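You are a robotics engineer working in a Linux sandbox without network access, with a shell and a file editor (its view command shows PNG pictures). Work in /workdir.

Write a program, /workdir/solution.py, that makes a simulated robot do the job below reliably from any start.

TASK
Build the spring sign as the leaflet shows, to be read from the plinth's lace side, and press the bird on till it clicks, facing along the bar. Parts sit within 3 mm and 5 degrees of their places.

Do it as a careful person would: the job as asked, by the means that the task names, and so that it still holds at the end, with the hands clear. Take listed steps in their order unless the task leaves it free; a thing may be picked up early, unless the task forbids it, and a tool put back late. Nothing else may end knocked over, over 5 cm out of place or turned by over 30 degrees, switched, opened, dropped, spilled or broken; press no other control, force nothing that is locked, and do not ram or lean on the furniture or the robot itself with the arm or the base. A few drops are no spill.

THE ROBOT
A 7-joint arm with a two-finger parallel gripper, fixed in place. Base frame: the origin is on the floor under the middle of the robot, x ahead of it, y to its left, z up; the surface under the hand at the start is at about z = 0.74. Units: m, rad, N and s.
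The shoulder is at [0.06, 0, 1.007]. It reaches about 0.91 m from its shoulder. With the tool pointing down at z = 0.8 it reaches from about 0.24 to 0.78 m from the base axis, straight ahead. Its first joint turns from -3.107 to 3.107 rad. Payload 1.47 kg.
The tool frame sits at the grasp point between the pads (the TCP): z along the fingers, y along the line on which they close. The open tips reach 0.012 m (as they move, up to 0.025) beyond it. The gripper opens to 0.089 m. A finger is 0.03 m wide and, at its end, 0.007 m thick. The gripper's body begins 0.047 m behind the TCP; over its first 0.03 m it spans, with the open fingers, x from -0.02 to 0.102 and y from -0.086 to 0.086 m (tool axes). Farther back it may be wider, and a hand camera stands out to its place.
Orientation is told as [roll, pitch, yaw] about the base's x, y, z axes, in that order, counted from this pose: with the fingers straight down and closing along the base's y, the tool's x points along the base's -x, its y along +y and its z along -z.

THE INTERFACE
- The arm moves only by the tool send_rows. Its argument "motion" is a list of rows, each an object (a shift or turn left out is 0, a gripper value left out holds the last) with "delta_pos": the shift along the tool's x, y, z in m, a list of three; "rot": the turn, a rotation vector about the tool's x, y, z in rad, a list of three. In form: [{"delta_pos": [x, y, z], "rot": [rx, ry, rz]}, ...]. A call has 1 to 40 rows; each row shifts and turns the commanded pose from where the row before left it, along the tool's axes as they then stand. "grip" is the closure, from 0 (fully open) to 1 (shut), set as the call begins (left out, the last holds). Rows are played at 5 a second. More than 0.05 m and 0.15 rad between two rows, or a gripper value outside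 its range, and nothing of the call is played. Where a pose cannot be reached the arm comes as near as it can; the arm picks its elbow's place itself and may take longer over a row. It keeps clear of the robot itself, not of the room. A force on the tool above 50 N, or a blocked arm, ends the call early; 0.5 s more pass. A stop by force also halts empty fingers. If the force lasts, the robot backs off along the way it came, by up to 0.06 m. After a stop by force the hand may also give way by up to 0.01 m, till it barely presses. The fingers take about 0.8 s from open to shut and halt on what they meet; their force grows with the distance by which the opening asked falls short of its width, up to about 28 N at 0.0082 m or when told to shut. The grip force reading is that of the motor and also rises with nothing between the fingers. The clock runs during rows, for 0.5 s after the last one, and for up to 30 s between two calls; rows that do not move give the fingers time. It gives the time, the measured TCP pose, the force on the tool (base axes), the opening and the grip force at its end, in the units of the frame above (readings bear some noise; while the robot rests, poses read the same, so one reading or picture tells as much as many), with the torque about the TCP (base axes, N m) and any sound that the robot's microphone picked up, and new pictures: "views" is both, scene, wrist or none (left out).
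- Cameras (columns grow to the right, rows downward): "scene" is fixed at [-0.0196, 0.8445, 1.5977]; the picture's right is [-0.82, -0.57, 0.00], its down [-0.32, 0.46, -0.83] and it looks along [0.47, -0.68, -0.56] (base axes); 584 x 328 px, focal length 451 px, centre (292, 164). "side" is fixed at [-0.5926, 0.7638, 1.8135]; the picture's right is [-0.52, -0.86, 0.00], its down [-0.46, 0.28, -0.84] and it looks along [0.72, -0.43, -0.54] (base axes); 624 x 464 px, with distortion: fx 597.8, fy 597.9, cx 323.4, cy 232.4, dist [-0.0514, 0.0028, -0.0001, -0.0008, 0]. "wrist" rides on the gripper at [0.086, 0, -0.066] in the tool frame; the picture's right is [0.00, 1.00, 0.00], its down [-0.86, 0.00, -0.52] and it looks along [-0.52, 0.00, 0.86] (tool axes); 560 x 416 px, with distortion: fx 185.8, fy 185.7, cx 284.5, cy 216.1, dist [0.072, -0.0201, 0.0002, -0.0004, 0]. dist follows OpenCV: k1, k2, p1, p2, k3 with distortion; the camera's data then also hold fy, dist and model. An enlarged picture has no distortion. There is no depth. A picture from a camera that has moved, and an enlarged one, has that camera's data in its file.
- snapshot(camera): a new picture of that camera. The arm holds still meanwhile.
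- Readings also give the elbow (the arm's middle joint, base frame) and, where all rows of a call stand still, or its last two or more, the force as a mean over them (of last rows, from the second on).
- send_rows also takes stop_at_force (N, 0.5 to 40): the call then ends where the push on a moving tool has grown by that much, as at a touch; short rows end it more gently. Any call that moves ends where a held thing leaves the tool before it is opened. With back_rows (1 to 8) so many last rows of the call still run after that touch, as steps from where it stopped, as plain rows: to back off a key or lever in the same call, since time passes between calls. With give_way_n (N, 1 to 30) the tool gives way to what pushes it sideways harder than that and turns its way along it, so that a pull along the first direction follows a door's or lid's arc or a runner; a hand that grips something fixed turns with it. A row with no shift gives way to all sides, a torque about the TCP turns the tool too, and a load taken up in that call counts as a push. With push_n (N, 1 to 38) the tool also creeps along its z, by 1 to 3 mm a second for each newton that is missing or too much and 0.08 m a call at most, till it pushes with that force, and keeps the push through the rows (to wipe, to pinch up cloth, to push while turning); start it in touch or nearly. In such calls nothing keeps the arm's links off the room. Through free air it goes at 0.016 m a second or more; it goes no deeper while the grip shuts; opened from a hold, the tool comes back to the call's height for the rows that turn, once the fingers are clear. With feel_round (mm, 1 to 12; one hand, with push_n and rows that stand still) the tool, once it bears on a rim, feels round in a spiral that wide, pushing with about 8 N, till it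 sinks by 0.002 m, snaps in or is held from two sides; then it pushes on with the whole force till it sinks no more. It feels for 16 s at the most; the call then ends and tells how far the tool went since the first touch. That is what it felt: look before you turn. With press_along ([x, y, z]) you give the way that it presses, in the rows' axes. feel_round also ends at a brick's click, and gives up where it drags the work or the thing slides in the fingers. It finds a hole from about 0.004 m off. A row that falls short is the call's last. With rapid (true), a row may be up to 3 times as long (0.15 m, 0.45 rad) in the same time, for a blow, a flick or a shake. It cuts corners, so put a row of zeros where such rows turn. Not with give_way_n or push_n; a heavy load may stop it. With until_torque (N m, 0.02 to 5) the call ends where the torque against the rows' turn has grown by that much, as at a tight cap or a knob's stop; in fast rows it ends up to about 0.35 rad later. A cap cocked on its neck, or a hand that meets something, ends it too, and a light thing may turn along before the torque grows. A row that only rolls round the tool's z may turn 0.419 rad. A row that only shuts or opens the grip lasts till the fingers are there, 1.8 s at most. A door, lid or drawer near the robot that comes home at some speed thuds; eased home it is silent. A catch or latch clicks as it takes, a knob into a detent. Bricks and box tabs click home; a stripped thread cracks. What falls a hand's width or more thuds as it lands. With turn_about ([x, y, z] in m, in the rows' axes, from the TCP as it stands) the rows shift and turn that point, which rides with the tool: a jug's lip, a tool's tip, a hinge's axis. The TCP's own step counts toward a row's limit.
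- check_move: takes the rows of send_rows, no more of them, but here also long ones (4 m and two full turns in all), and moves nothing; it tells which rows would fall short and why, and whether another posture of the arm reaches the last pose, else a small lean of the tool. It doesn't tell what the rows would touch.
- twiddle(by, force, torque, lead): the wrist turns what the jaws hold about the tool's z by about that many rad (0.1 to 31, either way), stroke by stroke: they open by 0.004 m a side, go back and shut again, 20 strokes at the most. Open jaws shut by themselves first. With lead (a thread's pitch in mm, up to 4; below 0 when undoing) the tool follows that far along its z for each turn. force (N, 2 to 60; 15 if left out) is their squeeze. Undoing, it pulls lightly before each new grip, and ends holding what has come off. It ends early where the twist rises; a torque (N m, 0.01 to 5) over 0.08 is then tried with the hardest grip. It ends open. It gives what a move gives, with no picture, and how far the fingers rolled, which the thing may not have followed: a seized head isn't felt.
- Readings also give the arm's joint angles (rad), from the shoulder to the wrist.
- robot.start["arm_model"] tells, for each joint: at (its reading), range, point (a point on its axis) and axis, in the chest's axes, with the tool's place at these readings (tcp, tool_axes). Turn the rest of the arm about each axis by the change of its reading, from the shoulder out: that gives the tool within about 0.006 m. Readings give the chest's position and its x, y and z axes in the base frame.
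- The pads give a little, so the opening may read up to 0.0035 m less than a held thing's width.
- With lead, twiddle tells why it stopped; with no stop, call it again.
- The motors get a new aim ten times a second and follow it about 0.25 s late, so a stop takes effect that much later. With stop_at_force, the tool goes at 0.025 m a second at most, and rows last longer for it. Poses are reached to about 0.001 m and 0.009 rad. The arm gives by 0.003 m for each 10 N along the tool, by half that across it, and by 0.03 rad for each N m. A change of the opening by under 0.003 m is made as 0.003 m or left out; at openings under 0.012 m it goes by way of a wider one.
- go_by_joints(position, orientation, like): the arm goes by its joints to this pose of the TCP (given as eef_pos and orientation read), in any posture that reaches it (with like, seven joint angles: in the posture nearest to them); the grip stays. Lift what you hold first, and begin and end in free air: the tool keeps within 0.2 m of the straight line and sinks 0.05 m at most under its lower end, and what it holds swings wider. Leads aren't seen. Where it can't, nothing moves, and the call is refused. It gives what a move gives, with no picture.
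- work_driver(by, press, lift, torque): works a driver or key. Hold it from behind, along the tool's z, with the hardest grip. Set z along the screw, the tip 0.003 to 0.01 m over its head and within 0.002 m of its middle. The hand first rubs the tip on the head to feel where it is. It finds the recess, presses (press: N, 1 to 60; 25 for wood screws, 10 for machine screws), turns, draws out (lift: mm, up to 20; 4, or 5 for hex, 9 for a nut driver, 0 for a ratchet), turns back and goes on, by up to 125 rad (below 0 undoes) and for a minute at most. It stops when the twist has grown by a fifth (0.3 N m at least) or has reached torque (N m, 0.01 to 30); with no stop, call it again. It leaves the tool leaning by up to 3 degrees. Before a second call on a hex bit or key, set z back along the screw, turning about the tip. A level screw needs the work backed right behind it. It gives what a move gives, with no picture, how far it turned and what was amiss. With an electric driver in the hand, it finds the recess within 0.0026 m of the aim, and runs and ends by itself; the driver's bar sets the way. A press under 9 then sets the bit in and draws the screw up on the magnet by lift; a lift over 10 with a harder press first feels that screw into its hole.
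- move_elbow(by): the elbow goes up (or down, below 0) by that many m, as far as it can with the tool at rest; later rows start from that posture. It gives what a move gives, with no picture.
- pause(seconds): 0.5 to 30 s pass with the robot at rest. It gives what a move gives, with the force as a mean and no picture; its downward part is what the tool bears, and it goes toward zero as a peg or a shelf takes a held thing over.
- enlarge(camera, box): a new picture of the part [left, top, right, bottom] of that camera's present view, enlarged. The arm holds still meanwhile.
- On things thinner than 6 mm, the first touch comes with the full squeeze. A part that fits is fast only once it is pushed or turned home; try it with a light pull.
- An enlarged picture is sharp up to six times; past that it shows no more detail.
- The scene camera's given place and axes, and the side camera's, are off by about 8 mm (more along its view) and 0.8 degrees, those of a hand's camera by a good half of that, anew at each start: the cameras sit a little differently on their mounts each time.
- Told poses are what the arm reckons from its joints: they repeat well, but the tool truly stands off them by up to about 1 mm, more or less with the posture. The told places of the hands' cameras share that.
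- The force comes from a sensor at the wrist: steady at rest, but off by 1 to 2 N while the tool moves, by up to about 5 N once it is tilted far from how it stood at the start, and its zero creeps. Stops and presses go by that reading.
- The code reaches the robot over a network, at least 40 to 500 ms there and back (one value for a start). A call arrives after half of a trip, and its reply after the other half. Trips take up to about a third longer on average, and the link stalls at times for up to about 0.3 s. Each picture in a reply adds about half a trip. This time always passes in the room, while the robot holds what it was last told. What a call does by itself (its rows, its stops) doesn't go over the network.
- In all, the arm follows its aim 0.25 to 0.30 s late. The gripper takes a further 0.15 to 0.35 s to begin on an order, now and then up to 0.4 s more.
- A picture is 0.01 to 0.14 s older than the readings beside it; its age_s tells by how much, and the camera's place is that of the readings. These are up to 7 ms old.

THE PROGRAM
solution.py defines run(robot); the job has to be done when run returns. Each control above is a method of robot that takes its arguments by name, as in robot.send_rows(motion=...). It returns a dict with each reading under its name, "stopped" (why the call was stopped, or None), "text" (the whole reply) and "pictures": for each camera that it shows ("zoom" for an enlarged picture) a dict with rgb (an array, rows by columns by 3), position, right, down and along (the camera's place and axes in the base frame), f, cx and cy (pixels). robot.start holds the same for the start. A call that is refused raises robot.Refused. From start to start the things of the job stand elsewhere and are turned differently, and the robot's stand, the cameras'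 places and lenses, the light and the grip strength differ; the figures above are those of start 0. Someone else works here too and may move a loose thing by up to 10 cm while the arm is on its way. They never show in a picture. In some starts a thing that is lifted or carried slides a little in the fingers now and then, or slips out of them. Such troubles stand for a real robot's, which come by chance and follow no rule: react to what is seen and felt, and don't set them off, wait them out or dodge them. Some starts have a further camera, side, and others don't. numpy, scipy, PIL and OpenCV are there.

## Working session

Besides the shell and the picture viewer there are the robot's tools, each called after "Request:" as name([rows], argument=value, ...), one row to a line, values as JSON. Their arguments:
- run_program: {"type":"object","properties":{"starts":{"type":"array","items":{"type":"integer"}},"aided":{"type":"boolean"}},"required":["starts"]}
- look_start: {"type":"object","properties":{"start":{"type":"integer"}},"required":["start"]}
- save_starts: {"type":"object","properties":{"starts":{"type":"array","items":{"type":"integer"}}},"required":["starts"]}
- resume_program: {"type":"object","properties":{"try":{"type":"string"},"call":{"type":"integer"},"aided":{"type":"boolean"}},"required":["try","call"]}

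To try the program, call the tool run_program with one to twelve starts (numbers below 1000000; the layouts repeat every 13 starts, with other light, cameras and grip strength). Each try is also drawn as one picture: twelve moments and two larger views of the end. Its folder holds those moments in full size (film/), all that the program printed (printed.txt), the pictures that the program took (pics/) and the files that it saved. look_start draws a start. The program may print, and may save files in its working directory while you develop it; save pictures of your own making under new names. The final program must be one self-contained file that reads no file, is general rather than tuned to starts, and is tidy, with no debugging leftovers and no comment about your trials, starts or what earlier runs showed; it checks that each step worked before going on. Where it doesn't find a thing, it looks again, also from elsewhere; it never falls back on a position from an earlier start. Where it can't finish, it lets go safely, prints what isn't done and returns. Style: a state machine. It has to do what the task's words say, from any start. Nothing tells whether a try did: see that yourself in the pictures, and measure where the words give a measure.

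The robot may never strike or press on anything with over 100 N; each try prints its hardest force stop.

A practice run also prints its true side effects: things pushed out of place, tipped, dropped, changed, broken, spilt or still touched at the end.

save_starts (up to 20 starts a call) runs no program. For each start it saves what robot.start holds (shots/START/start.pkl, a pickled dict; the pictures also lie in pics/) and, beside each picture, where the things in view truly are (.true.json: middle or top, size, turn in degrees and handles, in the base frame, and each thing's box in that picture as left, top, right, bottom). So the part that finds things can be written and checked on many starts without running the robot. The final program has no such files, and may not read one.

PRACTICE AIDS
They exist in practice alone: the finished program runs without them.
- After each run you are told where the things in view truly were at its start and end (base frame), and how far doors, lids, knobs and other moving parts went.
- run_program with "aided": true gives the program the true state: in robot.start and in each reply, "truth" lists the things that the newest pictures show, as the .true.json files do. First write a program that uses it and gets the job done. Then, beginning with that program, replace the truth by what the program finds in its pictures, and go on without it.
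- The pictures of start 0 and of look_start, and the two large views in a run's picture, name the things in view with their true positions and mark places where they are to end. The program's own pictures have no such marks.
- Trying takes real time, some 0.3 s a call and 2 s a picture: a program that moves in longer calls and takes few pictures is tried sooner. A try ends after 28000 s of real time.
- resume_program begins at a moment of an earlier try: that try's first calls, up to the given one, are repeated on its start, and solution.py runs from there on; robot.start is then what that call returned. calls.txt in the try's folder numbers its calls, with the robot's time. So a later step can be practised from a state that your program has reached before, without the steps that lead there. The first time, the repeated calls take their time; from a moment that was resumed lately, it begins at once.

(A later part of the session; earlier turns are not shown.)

Request:
run_program(starts=[56,57,58,59,60,61,62,63])

```text
start 56: the program ran to its end; ended at 1714 s after 888 calls; force stops 0; side effects: none; picture: runs/033_start56/film.png
truly, at the start (base frame, m): pink letter middle [0.757, -0.272, 0.782], turned -124.0 degrees; yellow letter middle [0.473, 0.268, 0.782], turned 143.0 degrees; teal letter middle [0.55, -0.367, 0.782], turned 177.0 degrees; wooden tulip middle [0.446, 0.331, 0.783], turned 84.0 degrees; purple letter middle [0.607, -0.231, 0.782], turned 127.0 degrees; blue letter middle [0.485, 0.404, 0.782], turned 144.0 degrees; sign post middle [0.6, 0.382, 0.806], turned -114.0 degrees; sign post middle [0.58, 0.336, 0.806], turned -114.0 degrees; hello bar middle [0.701, 0.109, 0.762], turned -73.0 degrees; wooden bird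 middle [0.864, -0.159, 0.749], turned -78.0 degrees; post holder middle [0.59, 0.359, 0.752], turned -114.0 degrees; sign plinth middle [0.637, 0.075, 0.756], turned -79.0 degrees
truly, at the end (base frame, m): pink letter middle [0.614, 0.193, 0.798], turned -79.0 degrees; yellow letter middle [0.624, 0.146, 0.798], turned -79.0 degrees; teal letter middle [0.633, 0.099, 0.798], turned -79.0 degrees; wooden tulip middle [0.641, 0.052, 0.799], turned 101.0 degrees; purple letter middle [0.651, 0.005, 0.798], turned -79.0 degrees; blue letter middle [0.66, -0.043, 0.798], turned -79.0 degrees; sign post middle [0.667, -0.079, 0.816], turned 100.0 degrees; sign post middle [0.607, 0.229, 0.816], turned -78.0 degrees; hello bar middle [0.637, 0.076, 0.884], turned -79.0 degrees; wooden bird middle [0.637, 0.076, 0.92], turned -79.0 degrees; sign plinth middle [0.637, 0.075, 0.756], turned -79.0 degrees
Trouble while trying to bring the part over where it is to go: injected
Trouble while trying to go over the part and see that it is still there: the S isn't where it was
Trouble while trying to bring the part over where it is to go: injected
Trouble while trying to take the part and lift it: injected
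Trouble while trying to bring the part over where it is to go: injected
The sign is built.

start 57: the program ran to its end; ended at 1124 s after 579 calls; force stops 0; side effects: none; picture: runs/033_start57/film.png
truly, at the start (base frame, m): pink letter middle [0.553, -0.446, 0.782], turned -110.0 degrees; yellow letter middle [0.609, 0.403, 0.782], turned -80.0 degrees; teal letter middle [0.596, -0.363, 0.782], turned -23.0 degrees; wooden tulip middle [0.39, 0.064, 0.783], turned 149.0 degrees; purple letter middle [0.719, -0.25, 0.782], turned 101.0 degrees; blue letter middle [0.811, 0.329, 0.782], turned -153.0 degrees; sign post middle [0.66, 0.282, 0.806], turned -57.0 degrees; sign post middle [0.687, 0.24, 0.806], turned -57.0 degrees; hello bar middle [0.715, -0.007, 0.762], turned -87.0 degrees; wooden bird middle [0.418, -0.189, 0.749], turned -158.0 degrees; sign plinth middle [0.637, 0.005, 0.756], turned -79.0 degrees; post holder middle [0.673, 0.261, 0.752], turned -57.0 degrees; spring sign leaflet middle [0.916, 0.009, 0.873], turned -83.0 degrees
truly, at the end (base frame, m): pink letter middle [0.615, 0.122, 0.798], turned -79.0 degrees; yellow letter middle [0.623, 0.075, 0.798], turned -79.0 degrees; teal letter middle [0.633, 0.028, 0.798], turned -79.0 degrees; wooden tulip middle [0.642, -0.019, 0.799], turned -79.0 degrees; purple letter middle [0.651, -0.066, 0.798], turned -79.0 degrees; blue letter middle [0.66, -0.113, 0.798], turned -78.0 degrees; sign post middle [0.607, 0.159, 0.816], turned -3.0 degrees; sign post middle [0.667, -0.149, 0.816], turned -78.0 degrees; hello bar middle [0.637, 0.005, 0.884], turned -79.0 degrees; wooden bird middle [0.637, 0.005, 0.92], turned -79.0 degrees; sign plinth middle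 [0.637, 0.005, 0.756], turned -79.0 degrees; post holder middle [0.675, 0.262, 0.752], turned -59.0 degrees
Trouble while trying to take the part and lift it: injected
Trouble while trying to bring the part over where it is to go: injected
Trouble while trying to bring the part over where it is to go: stopped in row 9: the held thing left the tool
Trouble while trying to bring the part over where it is to go: stopped in row 33: the held thing left the tool
Trouble while trying to take the part and lift it: injected
The sign is built.

start 58: the program ran to its end; ended at 2091 s after 955 calls; force stops 0; side effects: none; picture: runs/033_start58/film.png
truly, at the start (base frame, m): pink letter middle [0.803, -0.265, 0.782], turned -74.0 degrees; yellow letter middle [0.397, 0.264, 0.782], turned -98.0 degrees; teal letter middle [0.756, -0.169, 0.782], turned 152.0 degrees; wooden tulip middle [0.473, 0.181, 0.783], turned -97.0 degrees; purple letter middle [0.581, -0.308, 0.782], turned 117.0 degrees; blue letter middle [0.702, 0.274, 0.782], turned -140.0 degrees; sign post middle [0.622, 0.341, 0.806], turned -74.0 degrees; sign post middle [0.636, 0.293, 0.806], turned -74.0 degrees; hello bar middle [0.704, 0.066, 0.762], turned -65.0 degrees; wooden bird middle [0.512, -0.132, 0.749], turned 56.0 degrees; post holder middle [0.629, 0.317, 0.752], turned -74.0 degrees; sign plinth middle [0.637, 0.005, 0.756], turned -79.0 degrees
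truly, at the end (base frame, m): pink letter middle [0.615, 0.122, 0.798], turned -79.0 degrees; yellow letter middle [0.624, 0.075, 0.798], turned -79.0 degrees; teal letter middle [0.633, 0.028, 0.798], turned -79.0 degrees; wooden tulip middle [0.642, -0.018, 0.799], turned 101.0 degrees; purple letter middle [0.651, -0.066, 0.798], turned -79.0 degrees; blue letter middle [0.661, -0.113, 0.798], turned -79.0 degrees; sign post middle [0.667, -0.149, 0.816], turned -52.0 degrees; sign post middle [0.607, 0.159, 0.816], turned 104.0 degrees; hello bar middle [0.638, 0.004, 0.884], turned 101.0 degrees; wooden bird middle [0.638, 0.005, 0.92], turned -78.0 degrees; sign plinth middle [0.637, 0.005, 0.756], turned -79.0 degrees
Trouble while trying to take the part and lift it: injected
Trouble while trying to bring the part over where it is to go: stopped in row 11: the held thing left the tool
Trouble while trying to bring the part over where it is to go: injected
Trouble while trying to bring the part over where it is to go: injected
Trouble while trying to line the part up over its place: the plinth isn't where it was
Trouble while trying to bring the part over where it is to go: stopped in row 5: the held thing left the tool
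Trouble while trying to bring the part over where it is to go: injected
Trouble while trying to bring the part over where it is to go: stopped in row 9: the held thing left the tool
Trouble while trying to take the part and lift it: stopped in row 5: the held thing left the tool
Trouble while trying to bring the part over where it is to go: stopped in row 5: the held thing left the tool
Trouble while trying to bring the part over where it is to go: stopped in row 12: the held thing left the tool
The sign is built.

start 59: the program ran to its end; ended at 1790 s after 798 calls; force stops 0; side effects: none; picture: runs/033_start59/film.png
truly, at the start (base frame, m): pink letter middle [0.597, -0.405, 0.782], turned -148.0 degrees; yellow letter middle [0.42, 0.15, 0.782], turned -131.0 degrees; teal letter middle [0.523, -0.121, 0.782], turned -20.0 degrees; wooden tulip middle [0.487, 0.278, 0.783], turned 31.0 degrees; purple letter middle [0.669, -0.257, 0.782], turned 23.0 degrees; blue letter middle [0.745, 0.4, 0.782], turned -85.0 degrees; sign post middle [0.651, 0.35, 0.806], turned -42.0 degrees; sign post middle [0.688, 0.316, 0.806], turned -42.0 degrees; hello bar middle [0.699, -0.01, 0.762], turned -79.0 degrees; wooden bird middle [0.8, -0.219, 0.749], turned -40.0 degrees; sign plinth middle [0.637, 0.005, 0.756], turned -79.0 degrees
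truly, at the end (base frame, m): pink letter middle [0.615, 0.123, 0.798], turned -79.0 degrees; yellow letter middle [0.624, 0.075, 0.798], turned -79.0 degrees; teal letter middle [0.633, 0.028, 0.798], turned -79.0 degrees; wooden tulip middle [0.642, -0.019, 0.799], turned -79.0 degrees; purple letter middle [0.651, -0.066, 0.798], turned -79.0 degrees; blue letter middle [0.661, -0.113, 0.798], turned -79.0 degrees; sign post middle [0.607, 0.159, 0.816], turned 72.0 degrees; sign post middle [0.667, -0.149, 0.816], turned 173.0 degrees; hello bar middle [0.637, 0.005, 0.884], turned -79.0 degrees; wooden bird middle [0.637, 0.006, 0.92], turned -79.0 degrees; sign plinth middle [0.637, 0.005, 0.756], turned -79.0 degrees
Trouble while trying to bring the part over where it is to go: stopped in row 9: the held thing left the tool
Trouble while trying to take the part and lift it: injected
Trouble while trying to take the part and lift it: injected
Trouble while trying to take the part and lift it: injected
Trouble while trying to bring the part over where it is to go: injected
Trouble while trying to line the part up over its place: the plinth isn't where it was
Trouble while trying to bring the part over where it is to go: stopped in row 27: the held thing left the tool
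Trouble while trying to take the part and lift it: injected
The sign is built.

start 60: the program ran to its end; ended at 1293 s after 591 calls; force stops 0; side effects: none; picture: runs/033_start60/film.png
truly, at the start (base frame, m): pink letter middle [0.855, -0.228, 0.782], turned 65.0 degrees; yellow letter middle [0.812, 0.355, 0.782], turned 130.0 degrees; teal letter middle [0.533, -0.15, 0.782], turned -135.0 degrees; wooden tulip middle [0.421, -0.026, 0.783], turned 103.0 degrees; purple letter middle [0.478, -0.08, 0.782], turned -67.0 degrees; blue letter middle [0.478, 0.201, 0.782], turned 52.0 degrees; sign post middle [0.689, 0.293, 0.806], turned -82.0 degrees; sign post middle [0.696, 0.244, 0.806], turned -82.0 degrees; hello bar middle [0.752, -0.052, 0.762], turned -85.0 degrees; wooden bird middle [0.488, -0.22, 0.749], turned -176.0 degrees; post holder middle [0.692, 0.268, 0.752], turned -82.0 degrees; sign plinth middle [0.637, 0.005, 0.756], turned -79.0 degrees
truly, at the end (base frame, m): pink letter middle [0.615, 0.124, 0.798], turned -79.0 degrees; yellow letter middle [0.624, 0.077, 0.798], turned -79.0 degrees; teal letter middle [0.633, 0.03, 0.798], turned -79.0 degrees; wooden tulip middle [0.642, -0.017, 0.799], turned -79.0 degrees; purple letter middle [0.652, -0.064, 0.798], turned -79.0 degrees; blue letter middle [0.661, -0.111, 0.798], turned -79.0 degrees; sign post middle [0.668, -0.148, 0.816], turned 23.0 degrees; sign post middle [0.608, 0.16, 0.816], turned -4.0 degrees; hello bar middle [0.638, 0.006, 0.884], turned 101.0 degrees; wooden bird middle [0.638, 0.006, 0.92], turned -79.0 degrees; sign plinth middle [0.638, 0.006, 0.756], turned -79.0 degrees
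Trouble while trying to bring the part over where it is to go: injected
The sign is built.

start 61: the program ran to its end; ended at 1450 s after 699 calls; force stops 0; side effects: none; picture: runs/033_start61/film.png
truly, at the start (base frame, m): pink letter middle [0.696, -0.269, 0.782], turned -128.0 degrees; yellow letter middle [0.451, 0.385, 0.782], turned 77.0 degrees; teal letter middle [0.58, -0.182, 0.782], turned 88.0 degrees; wooden tulip middle [0.353, 0.199, 0.783], turned 132.0 degrees; purple letter middle [0.626, -0.347, 0.782], turned -82.0 degrees; blue letter middle [0.568, 0.285, 0.782], turned -56.0 degrees; sign post middle [0.702, 0.262, 0.806], turned -89.0 degrees; sign post middle [0.702, 0.212, 0.806], turned -89.0 degrees; hello bar middle [0.716, -0.028, 0.762], turned -75.0 degrees; wooden bird middle [0.468, -0.321, 0.749], turned 66.0 degrees; sign plinth middle [0.637, 0.005, 0.756], turned -79.0 degrees
truly, at the end (base frame, m): pink letter middle [0.614, 0.123, 0.798], turned -79.0 degrees; yellow letter middle [0.623, 0.075, 0.798], turned -79.0 degrees; teal letter middle [0.633, 0.029, 0.798], turned -79.0 degrees; wooden tulip middle [0.641, -0.019, 0.799], turned -79.0 degrees; purple letter middle [0.65, -0.066, 0.798], turned -79.0 degrees; blue letter middle [0.66, -0.113, 0.798], turned -79.0 degrees; sign post middle [0.667, -0.15, 0.816], turned -161.0 degrees; sign post middle [0.607, 0.159, 0.816], turned 131.0 degrees; hello bar middle [0.636, 0.005, 0.884], turned -79.0 degrees; wooden bird middle [0.636, 0.005, 0.92], turned -79.0 degrees; sign plinth middle [0.637, 0.005, 0.756], turned -79.0 degrees; post holder middle [0.701, 0.236, 0.752], turned -90.0 degrees
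Trouble while trying to take the part and lift it: injected
Trouble while trying to bring the part over where it is to go: injected
Trouble while trying to take the part and lift it: injected
Trouble while trying to bring the part over where it is to go: injected
Trouble while trying to bring the part over where it is to go: injected
The sign is built.

start 62: the program ran to its end; ended at 941 s after 522 calls; force stops 0; side effects: none; picture: runs/033_start62/film.png
truly, at the start (base frame, m): pink letter middle [0.651, -0.282, 0.782], turned 79.0 degrees; yellow letter middle [0.599, 0.35, 0.782], turned -151.0 degrees; teal letter middle [0.661, -0.406, 0.782], turned 21.0 degrees; wooden tulip middle [0.445, 0.112, 0.783], turned 50.0 degrees; purple letter middle [0.45, -0.256, 0.782], turned -15.0 degrees; blue letter middle [0.543, 0.208, 0.782], turned -90.0 degrees; sign post middle [0.697, 0.304, 0.806], turned -78.0 degrees; sign post middle [0.707, 0.255, 0.806], turned -78.0 degrees; hello bar middle [0.755, 0.028, 0.762], turned -79.0 degrees; wooden bird middle [0.46, -0.098, 0.749], turned -96.0 degrees; sign plinth middle [0.637, 0.005, 0.756], turned -79.0 degrees; post holder middle [0.702, 0.28, 0.752], turned -78.0 degrees
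truly, at the end (base frame, m): pink letter middle [0.614, 0.124, 0.798], turned -79.0 degrees; yellow letter middle [0.623, 0.077, 0.798], turned -79.0 degrees; teal letter middle [0.632, 0.029, 0.798], turned -79.0 degrees; wooden tulip middle [0.642, -0.018, 0.799], turned 101.0 degrees; purple letter middle [0.651, -0.065, 0.798], turned -79.0 degrees; blue letter middle [0.66, -0.112, 0.798], turned -79.0 degrees; sign post middle [0.667, -0.148, 0.816], turned 109.0 degrees; sign post middle [0.607, 0.16, 0.816], turned -2.0 degrees; hello bar middle [0.637, 0.007, 0.884], turned -79.0 degrees; wooden bird middle [0.637, 0.007, 0.92], turned -79.0 degrees; sign plinth middle [0.637, 0.006, 0.756], turned -79.0 degrees
Trouble while trying to bring the part over where it is to go: injected
Trouble while trying to line the part up over its place: the plinth isn't where it was
Trouble while trying to bring the part over where it is to go: stopped in row 9: the held thing left the tool
The sign is built.

start 63: the program ran to its end; ended at 1381 s after 590 calls; force stops 0; side effects: none; picture: runs/033_start63/film.png
truly, at the start (base frame, m): pink letter middle [0.615, -0.313, 0.782], turned -73.0 degrees; yellow letter middle [0.469, 0.066, 0.782], turned -107.0 degrees; teal letter middle [0.576, -0.485, 0.782], turned -151.0 degrees; wooden tulip middle [0.481, 0.168, 0.783], turned -151.0 degrees; purple letter middle [0.465, -0.365, 0.782], turned 50.0 degrees; blue letter middle [0.605, 0.339, 0.782], turned 53.0 degrees; sign post middle [0.786, 0.244, 0.806], turned -44.0 degrees; sign post middle [0.822, 0.209, 0.806], turned -44.0 degrees; hello bar middle [0.715, -0.086, 0.762], turned -87.0 degrees; wooden bird middle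 [0.617, -0.421, 0.749], turned -51.0 degrees; sign plinth middle [0.637, -0.066, 0.756], turned -79.0 degrees
truly, at the end (base frame, m): pink letter middle [0.613, 0.051, 0.798], turned -79.0 degrees; yellow letter middle [0.622, 0.004, 0.798], turned -79.0 degrees; teal letter middle [0.63, -0.044, 0.798], turned -79.0 degrees; wooden tulip middle [0.639, -0.091, 0.799], turned -80.0 degrees; purple letter middle [0.647, -0.138, 0.798], turned -79.0 degrees; blue letter middle [0.656, -0.185, 0.798], turned -79.0 degrees; sign post middle [0.606, 0.088, 0.816], turned -126.0 degrees; sign post middle [0.663, -0.222, 0.816], turned -140.0 degrees; hello bar middle [0.634, -0.067, 0.884], turned -79.0 degrees; wooden bird middle [0.633, -0.066, 0.92], turned -79.0 degrees; sign plinth middle [0.634, -0.067, 0.756], turned -80.0 degrees
Trouble while trying to take the part and lift it: injected
Trouble while trying to take the part and lift it: injected
Trouble while trying to bring the part over where it is to go: stopped in row 5: the held thing left the tool
Trouble while trying to bring the part over where it is to go: injected
The sign is built.
```

```bash
cd /workdir && for s in 56 57 58 59 60 61 62 63; do echo "== $s"; ./nt 033 $s 'planned|trouble|drag |faint|aside|None' 100 | sed 's/ end (.*//; s/ at (.*//; s/the held thing left the tool/SLIP/; s/final True/F/; s/final False/-/; s/planned //; s/cost //;s/^ *[0-9]* //; s/ lead.*None.*/ None/; s/: (.*//' | tr '\n' ';'; echo; done
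```

```text
== 56
c23 calibrated : sup 0.99 lace [np.float64(0.9594594594594594), None] plinth (637.3 75.5 739.5 |;c27 bar: w22 - 0.9 tilt 0>0;c50 S: w42 - 4.1 tilt 15>14;c62 trouble S: CARRY injected;c79 S: none;c79 drag S;c95 S: w12 - 7.6 tilt 1>0;c116 S: w12 - 4.0 tilt 50>40;c118 trouble S: APPROACH the S isn't where it was;c134 S: w12 - 7.4 tilt 1>0;c157 S: w12 - 7.4 tilt 1>0;c184 S: w12 - 7.4 tilt 2>0;c208 S: w12 - 7.4 tilt 1>0;c232 S: w12 - 7.4 tilt 1>0;c253 S: w12 - 7.4 tilt 1>0;c274 S: w12 - 7.4 tilt 1>0;c297 S: w12 - 4.0 tilt 61>29;c320 S: w12 F 0 tilt 0>0;c344 P: w12 F 0 tilt 0>0;c371 R: w12 F 0 tilt 0>0;c395 tulip: w12 F 0 tilt 0>0;c420 N: w12 F 0 tilt 0>0;c434 trouble N: CARRY injected;c457 N: w44 - 6.7 tilt 28>65;c485 N: w12 F 0 tilt 0>0;c514 G: w12 F 0 tilt 0>0;c530 trouble G: GRIP injected;c547 G: w12 F 0 tilt 0>0;c573 left post: w12 F 0.2 tilt 0>0;c602 right post: w12 F 0.2 tilt 0>0;c636 bar: w22 F 0 tilt 0>0;c650 trouble bar: CARRY injected;c668 bar: none;c668 drag bar;c685 bar: w35 - 12.9 tilt 0>0;c711 bar: w35 - 10.2 tilt 39>50;c740 bar: w22 - 6.3 tilt 39>50;c765 bar: w22 F 0 tilt 0>0;c803 bird: w55 - 4.8 tilt 33>65;c828 bird: w12 F 0 tilt 0>0;
== 57
c24 calibrated : sup 0.99 lace [np.float64(0.9808558558558559), None] plinth (637.0 4.6 740.6 | ;c28 S: w12 F 0 tilt 0>0;c39 trouble S: GRIP injected;c57 S: w12 F 0 tilt 0>0;c84 P: w12 F 0 tilt 0>0;c112 R: w12 F 0 tilt 0>0;c137 tulip: w12 F 0.7 tilt 0>0;c166 N: w12 F 0.3 tilt 0>0;c190 G: w12 - 3.6 tilt 34>35;c208 trouble G: CARRY injected;c225 G: w44 - 5.0 tilt 63>29;c247 G: w12 F 0 tilt 0>0;c257 trouble G: CARRY stopped in row 9: SLIP;c275 G: w12 - 9.1 tilt 13>20;c285 trouble G: CARRY stopped in row 33: SLIP;c303 G: w44 - 5.0 tilt 33>59;c326 G: w12 F 0 tilt 0>0;c356 left post: w12 F 0.3 tilt 4>10;c390 right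 post: w12 F 0.2 tilt 0>0;c423 bar: w22 F 1.6 tilt 0>0;c460 bird: w55 - 5.0 tilt 64>35;c482 bird: w12 F 0 tilt 0>0;c496 trouble bird: GRIP injected;c514 bird: w55 - 5.0 tilt 33>65;c536 bird: w12 F 0 tilt 0>0;
== 58
c22 calibrated : sup 0.95 lace [np.float64(0.9898648648648649), None] plinth (637.6 4.9 740.0 | ;c26 S: w42 - 4.3 tilt 30>29;c47 S: w12 F 0 tilt 0>0;c76 P: w12 F 0 tilt 0>0;c103 R: w12 F 0.8 tilt 5>5;c132 tulip: w12 F 0 tilt 0>0;c161 N: w12 F 0 tilt 0>0;c172 trouble N: GRIP injected;c193 N: w12 F 0 tilt 0>0;c203 trouble N: CARRY stopped in row 11: SLIP;c221 N: none;c221 drag N;c235 N: w44 - 10.0 tilt 3>3;c256 N: w44 - 5.0 tilt 33>59;c282 N: w12 F 0 tilt 0>0;c309 G: w12 F 0.8 tilt 0>0;c335 left post: w12 F 0.3 tilt 0>0;c353 trouble left post: CARRY injected;c371 left post: w12 F 2.3 tilt 60>30;c404 right post: w12 F 0.1 tilt 0>0;c418 trouble right post: CARRY injected;c441 right post: w12 F 2.7 tilt 63>45;c465 right post: w12 F 2.7 tilt 53>55;c495 trouble right post: LINE_UP the plinth isn't where it was;c499 aside right post;c521 right post: w12 F 2.5 tilt 39>50;c555 bar: w22 F 0.3 tilt 0>0;c569 trouble bar: CARRY stopped in row 5: SLIP;c592 bar: w35 - 13.3 tilt 0>0;c617 bar: w35 - 10.2 tilt 40>50;c633 trouble bar: CARRY injected;c653 bar: w35 - 9.1 tilt 40>50;c679 bar: w22 - 5.9 tilt 39>50;c711 bar: w22 F 0 tilt 0>0;c745 bird: w55 - 7.0 tilt 34>65;c768 bird: w12 F 0 tilt 0>0;c778 trouble bird: CARRY stopped in row 9: SLIP;c796 bird: w44 - 10.8 tilt 9>10;c813 trouble bird: GRIP stopped in row 5: SLIP;c832 bird: w44 - 10.4 tilt 9>10;c848 trouble bird: CARRY stopped in row 5: SLIP;c867 bird: w55 - 4.9 tilt 34>65;c877 trouble bird: CARRY stopped in row 12: SLIP;c894 bird: w55 - 5.6 tilt 34>65;c915 bird: w12 F 0 tilt 0>0;
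== 59
c24 calibrated : sup 0.97 lace [np.float64(0.963963963963964), None] plinth (636.5 5.0 740.6 | 0;c28 bar: w22 - 4.4 tilt 0>0;c54 S: w12 F 0 tilt 0>0;c68 trouble S: CARRY stopped in row 9: SLIP;c85 S: w44 - 8.9 tilt 6>6;c97 trouble S: GRIP injected;c115 S: w44 - 7.4 tilt 28>65;c142 S: w12 F 0 tilt 0>0;c172 P: w12 F 0.1 tilt 0>0;c203 R: w12 F 0 tilt 0>0;c231 tulip: w12 F 0 tilt 0>0;c258 N: w12 F 0 tilt 0>0;c283 G: w42 - 4.3 tilt 30>29;c304 G: w12 F 0 tilt 0>0;c315 trouble G: GRIP injected;c337 G: w12 F 0 tilt 0>0;c365 left post: w12 F 0.3 tilt 4>5;c383 trouble left post: GRIP injected;c406 left post: w12 F 0.3 tilt 4>5;c440 right post: w12 F 0.3 tilt 4>4;c454 trouble right post: CARRY injected;c471 right post: w12 F 2.9 tilt 29>60;c488 trouble right post: LINE_UP the plinth isn't where it was;c492 aside right post;c514 right post: w12 F 2.3 tilt 59>30;c546 bar: w22 F 0 tilt 0>0;c629 bird: w44 - 10.7 tilt 20>19;c650 bird: w55 - 4.6 tilt 59>40;c663 trouble bird: CARRY stopped in row 27: SLIP;c681 bird: w55 - 8.5 tilt 0>1;c694 trouble bird: GRIP injected;c712 bird: w44 - 9.2 tilt 3>4;c732 bird: w55 - 5.8 tilt 34>65;c758 bird: w12 F 0 tilt 0>0;
== 60
c22 calibrated : sup 0.96 lace [np.float64(0.9921171171171171), None] plinth (636.9 5.3 740.3 | ;c26 S: w42 - 4.4 tilt 35>35;c52 S: w12 F 0 tilt 0>0;c81 P: w42 - 4.5 tilt 35>35;c105 P: w12 F 0 tilt 0>0;c130 R: w12 F 0 tilt 0>0;c155 tulip: w12 F 0.3 tilt 0>0;c183 N: w12 F 0 tilt 0>0;c208 G: w12 F 0 tilt 0>0;c240 left post: w12 F 0.3 tilt 4>5;c271 right post: w12 F 0.3 tilt 4>5;c340 bar: w22 F 0.1 tilt 0>0;c355 trouble bar: CARRY injected;c374 bar: none;c374 drag bar;c387 bar: none;c387 drag bar;c402 bar: w35 - 12.8 tilt 0>0;c428 bar: w35 - 9.2 tilt 49>40;c457 bar: w22 - 4.7 tilt 49>40;c487 bar: w22 F 0 tilt 0>0;c526 bird: w55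 - 4.6 tilt 58>40;c550 bird: w12 F 0 tilt 0>0;
== 61
c28 calibrated : sup 0.99 lace [np.float64(0.9740990990990991), None] plinth (637.4 6.1 741.2 | ;c32 bar: w22 - 0.4 tilt 0>0;c55 S: w12 F 0.1 tilt 0>0;c83 P: w12 F 0 tilt 0>0;c111 R: w12 F 0 tilt 0>0;c144 tulip: w12 F 0.4 tilt 0>0;c173 N: w12 F 0 tilt 0>0;c185 trouble N: GRIP injected;c203 N: w12 F 0 tilt 0>0;c233 G: w12 F 0 tilt 0>0;c248 trouble G: CARRY injected;c270 G: w12 F 0 tilt 0>0;c294 left post: w12 F 0.2 tilt 0>0;c325 right post: w12 F 0.2 tilt 4>5;c338 trouble right post: GRIP injected;c361 right post: w12 F 0.3 tilt 6>10;c394 bar: w22 F 0.1 tilt 0>0;c408 trouble bar: CARRY injected;c425 bar: w35 - 12.8 tilt 0>0;c455 bar: w35 - 9.7 tilt 39>50;c482 bar: w22 - 6.6 tilt 40>50;c515 bar: w22 F 0 tilt 0>0;c549 bird: w55 - 5.8 tilt 34>65;c564 trouble bird: CARRY injected;c582 bird: w55 - 8.5 tilt 0>1;c603 bird: w55 - 4.6 tilt 59>40;c630 bird: w12 F 0 tilt 0>0;
== 62
c22 calibrated : sup 0.99 lace [np.float64(0.9921171171171171), None] plinth (636.6 5.1 739.3 | ;c26 S: w12 F 0 tilt 0>0;c53 P: w12 F 0.3 tilt 0>0;c85 R: w12 F 0.8 tilt 9>10;c119 tulip: w12 F 0.1 tilt 0>0;c146 N: w12 F 0 tilt 0>0;c173 G: w12 F 0 tilt 0>0;c199 left post: w12 F 0.2 tilt 4>4;c233 right post: w12 F 0.4 tilt 9>9;c248 trouble right post: CARRY injected;c266 right post: w12 - 7.5 tilt 0>0;c292 right post: w12 F 2.3 tilt 60>29;c307 trouble right post: LINE_UP the plinth isn't where it was;c311 aside right post;c333 right post: w12 F 0.2 tilt 0>0;c371 bar: w22 F 0.1 tilt 0>0;c407 bird: w55 - 8.5 tilt 1>1;c418 trouble bird: CARRY stopped in row 9: SLIP;c436 bird: w55 - 8.5 tilt 0>1;c458 bird: w55 - 4.6 tilt 59>40;c480 bird: w12 F 0 tilt 0>0;
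== 63
c23 calibrated : sup 0.99 lace [np.float64(0.9842342342342343), None] plinth (638.1 -65.1 740.6 ;c27 bar: w22 - 0.3 tilt 0>0;c44 trouble bar: GRIP injected;c64 bar: w22 - 0.4 tilt 0>0;c88 S: w12 F 0 tilt 0>0;c117 P: w12 F 0 tilt 0>0;c128 trouble P: GRIP injected;c150 P: w12 F 0 tilt 0>0;c160 trouble P: CARRY stopped in row 5: SLIP;c178 P: w12 - 11.1 tilt 14>14;c199 P: w12 - 4.0 tilt 50>40;c222 P: w12 F 0.1 tilt 0>0;c248 R: w12 F 0.4 tilt 0>0;c272 tulip: w12 F 0 tilt 0>0;c305 N: w12 F 0 tilt 0>0;c334 G: w12 F 0 tilt 0>0;c361 left post: w12 F 0.5 tilt 24>25;c392 right post: w12 F 0.7 tilt 24>25;c430 bar: w22 F 0 tilt 0>0;c464 bird: w55 - 4.7 tilt 38>59;c492 bird: w12 F 0 tilt 0>0;c505 trouble bird: CARRY injected;c524 bird: w55 - 4.7 tilt 54>45;c544 bird: w12 F 0 tilt 0>0;
```

```bash
cd /workdir && cat build.sh && wc -l dev/[a-z]_*.py && ls runs | tail -20
```

```text
#!/bin/bash
# dev build: modules + notes (+ extra file)
cd /workdir && cat dev/[a-k]_*.py dev/z_note.py $1 > solution.py && python3 -c "import ast;ast.parse(open('solution.py').read())"
    95 dev/a_geom.py
   152 dev/b_solid.py
    86 dev/c_cat.py
   234 dev/d_view.py
   314 dev/e_find.py
   210 dev/f_arm.py
   461 dev/g_plan.py
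   695 dev/h_machine.py
    72 dev/z_note.py
  2319 total
028_start48
028_start49
028_start50
028_start51
028_start52
028_start53
028_start54
028_start55
029_start49
030_start53
031_start52
032_start52
033_start56
033_start57
033_start58
033_start59
033_start60
033_start61
033_start62
033_start63
```

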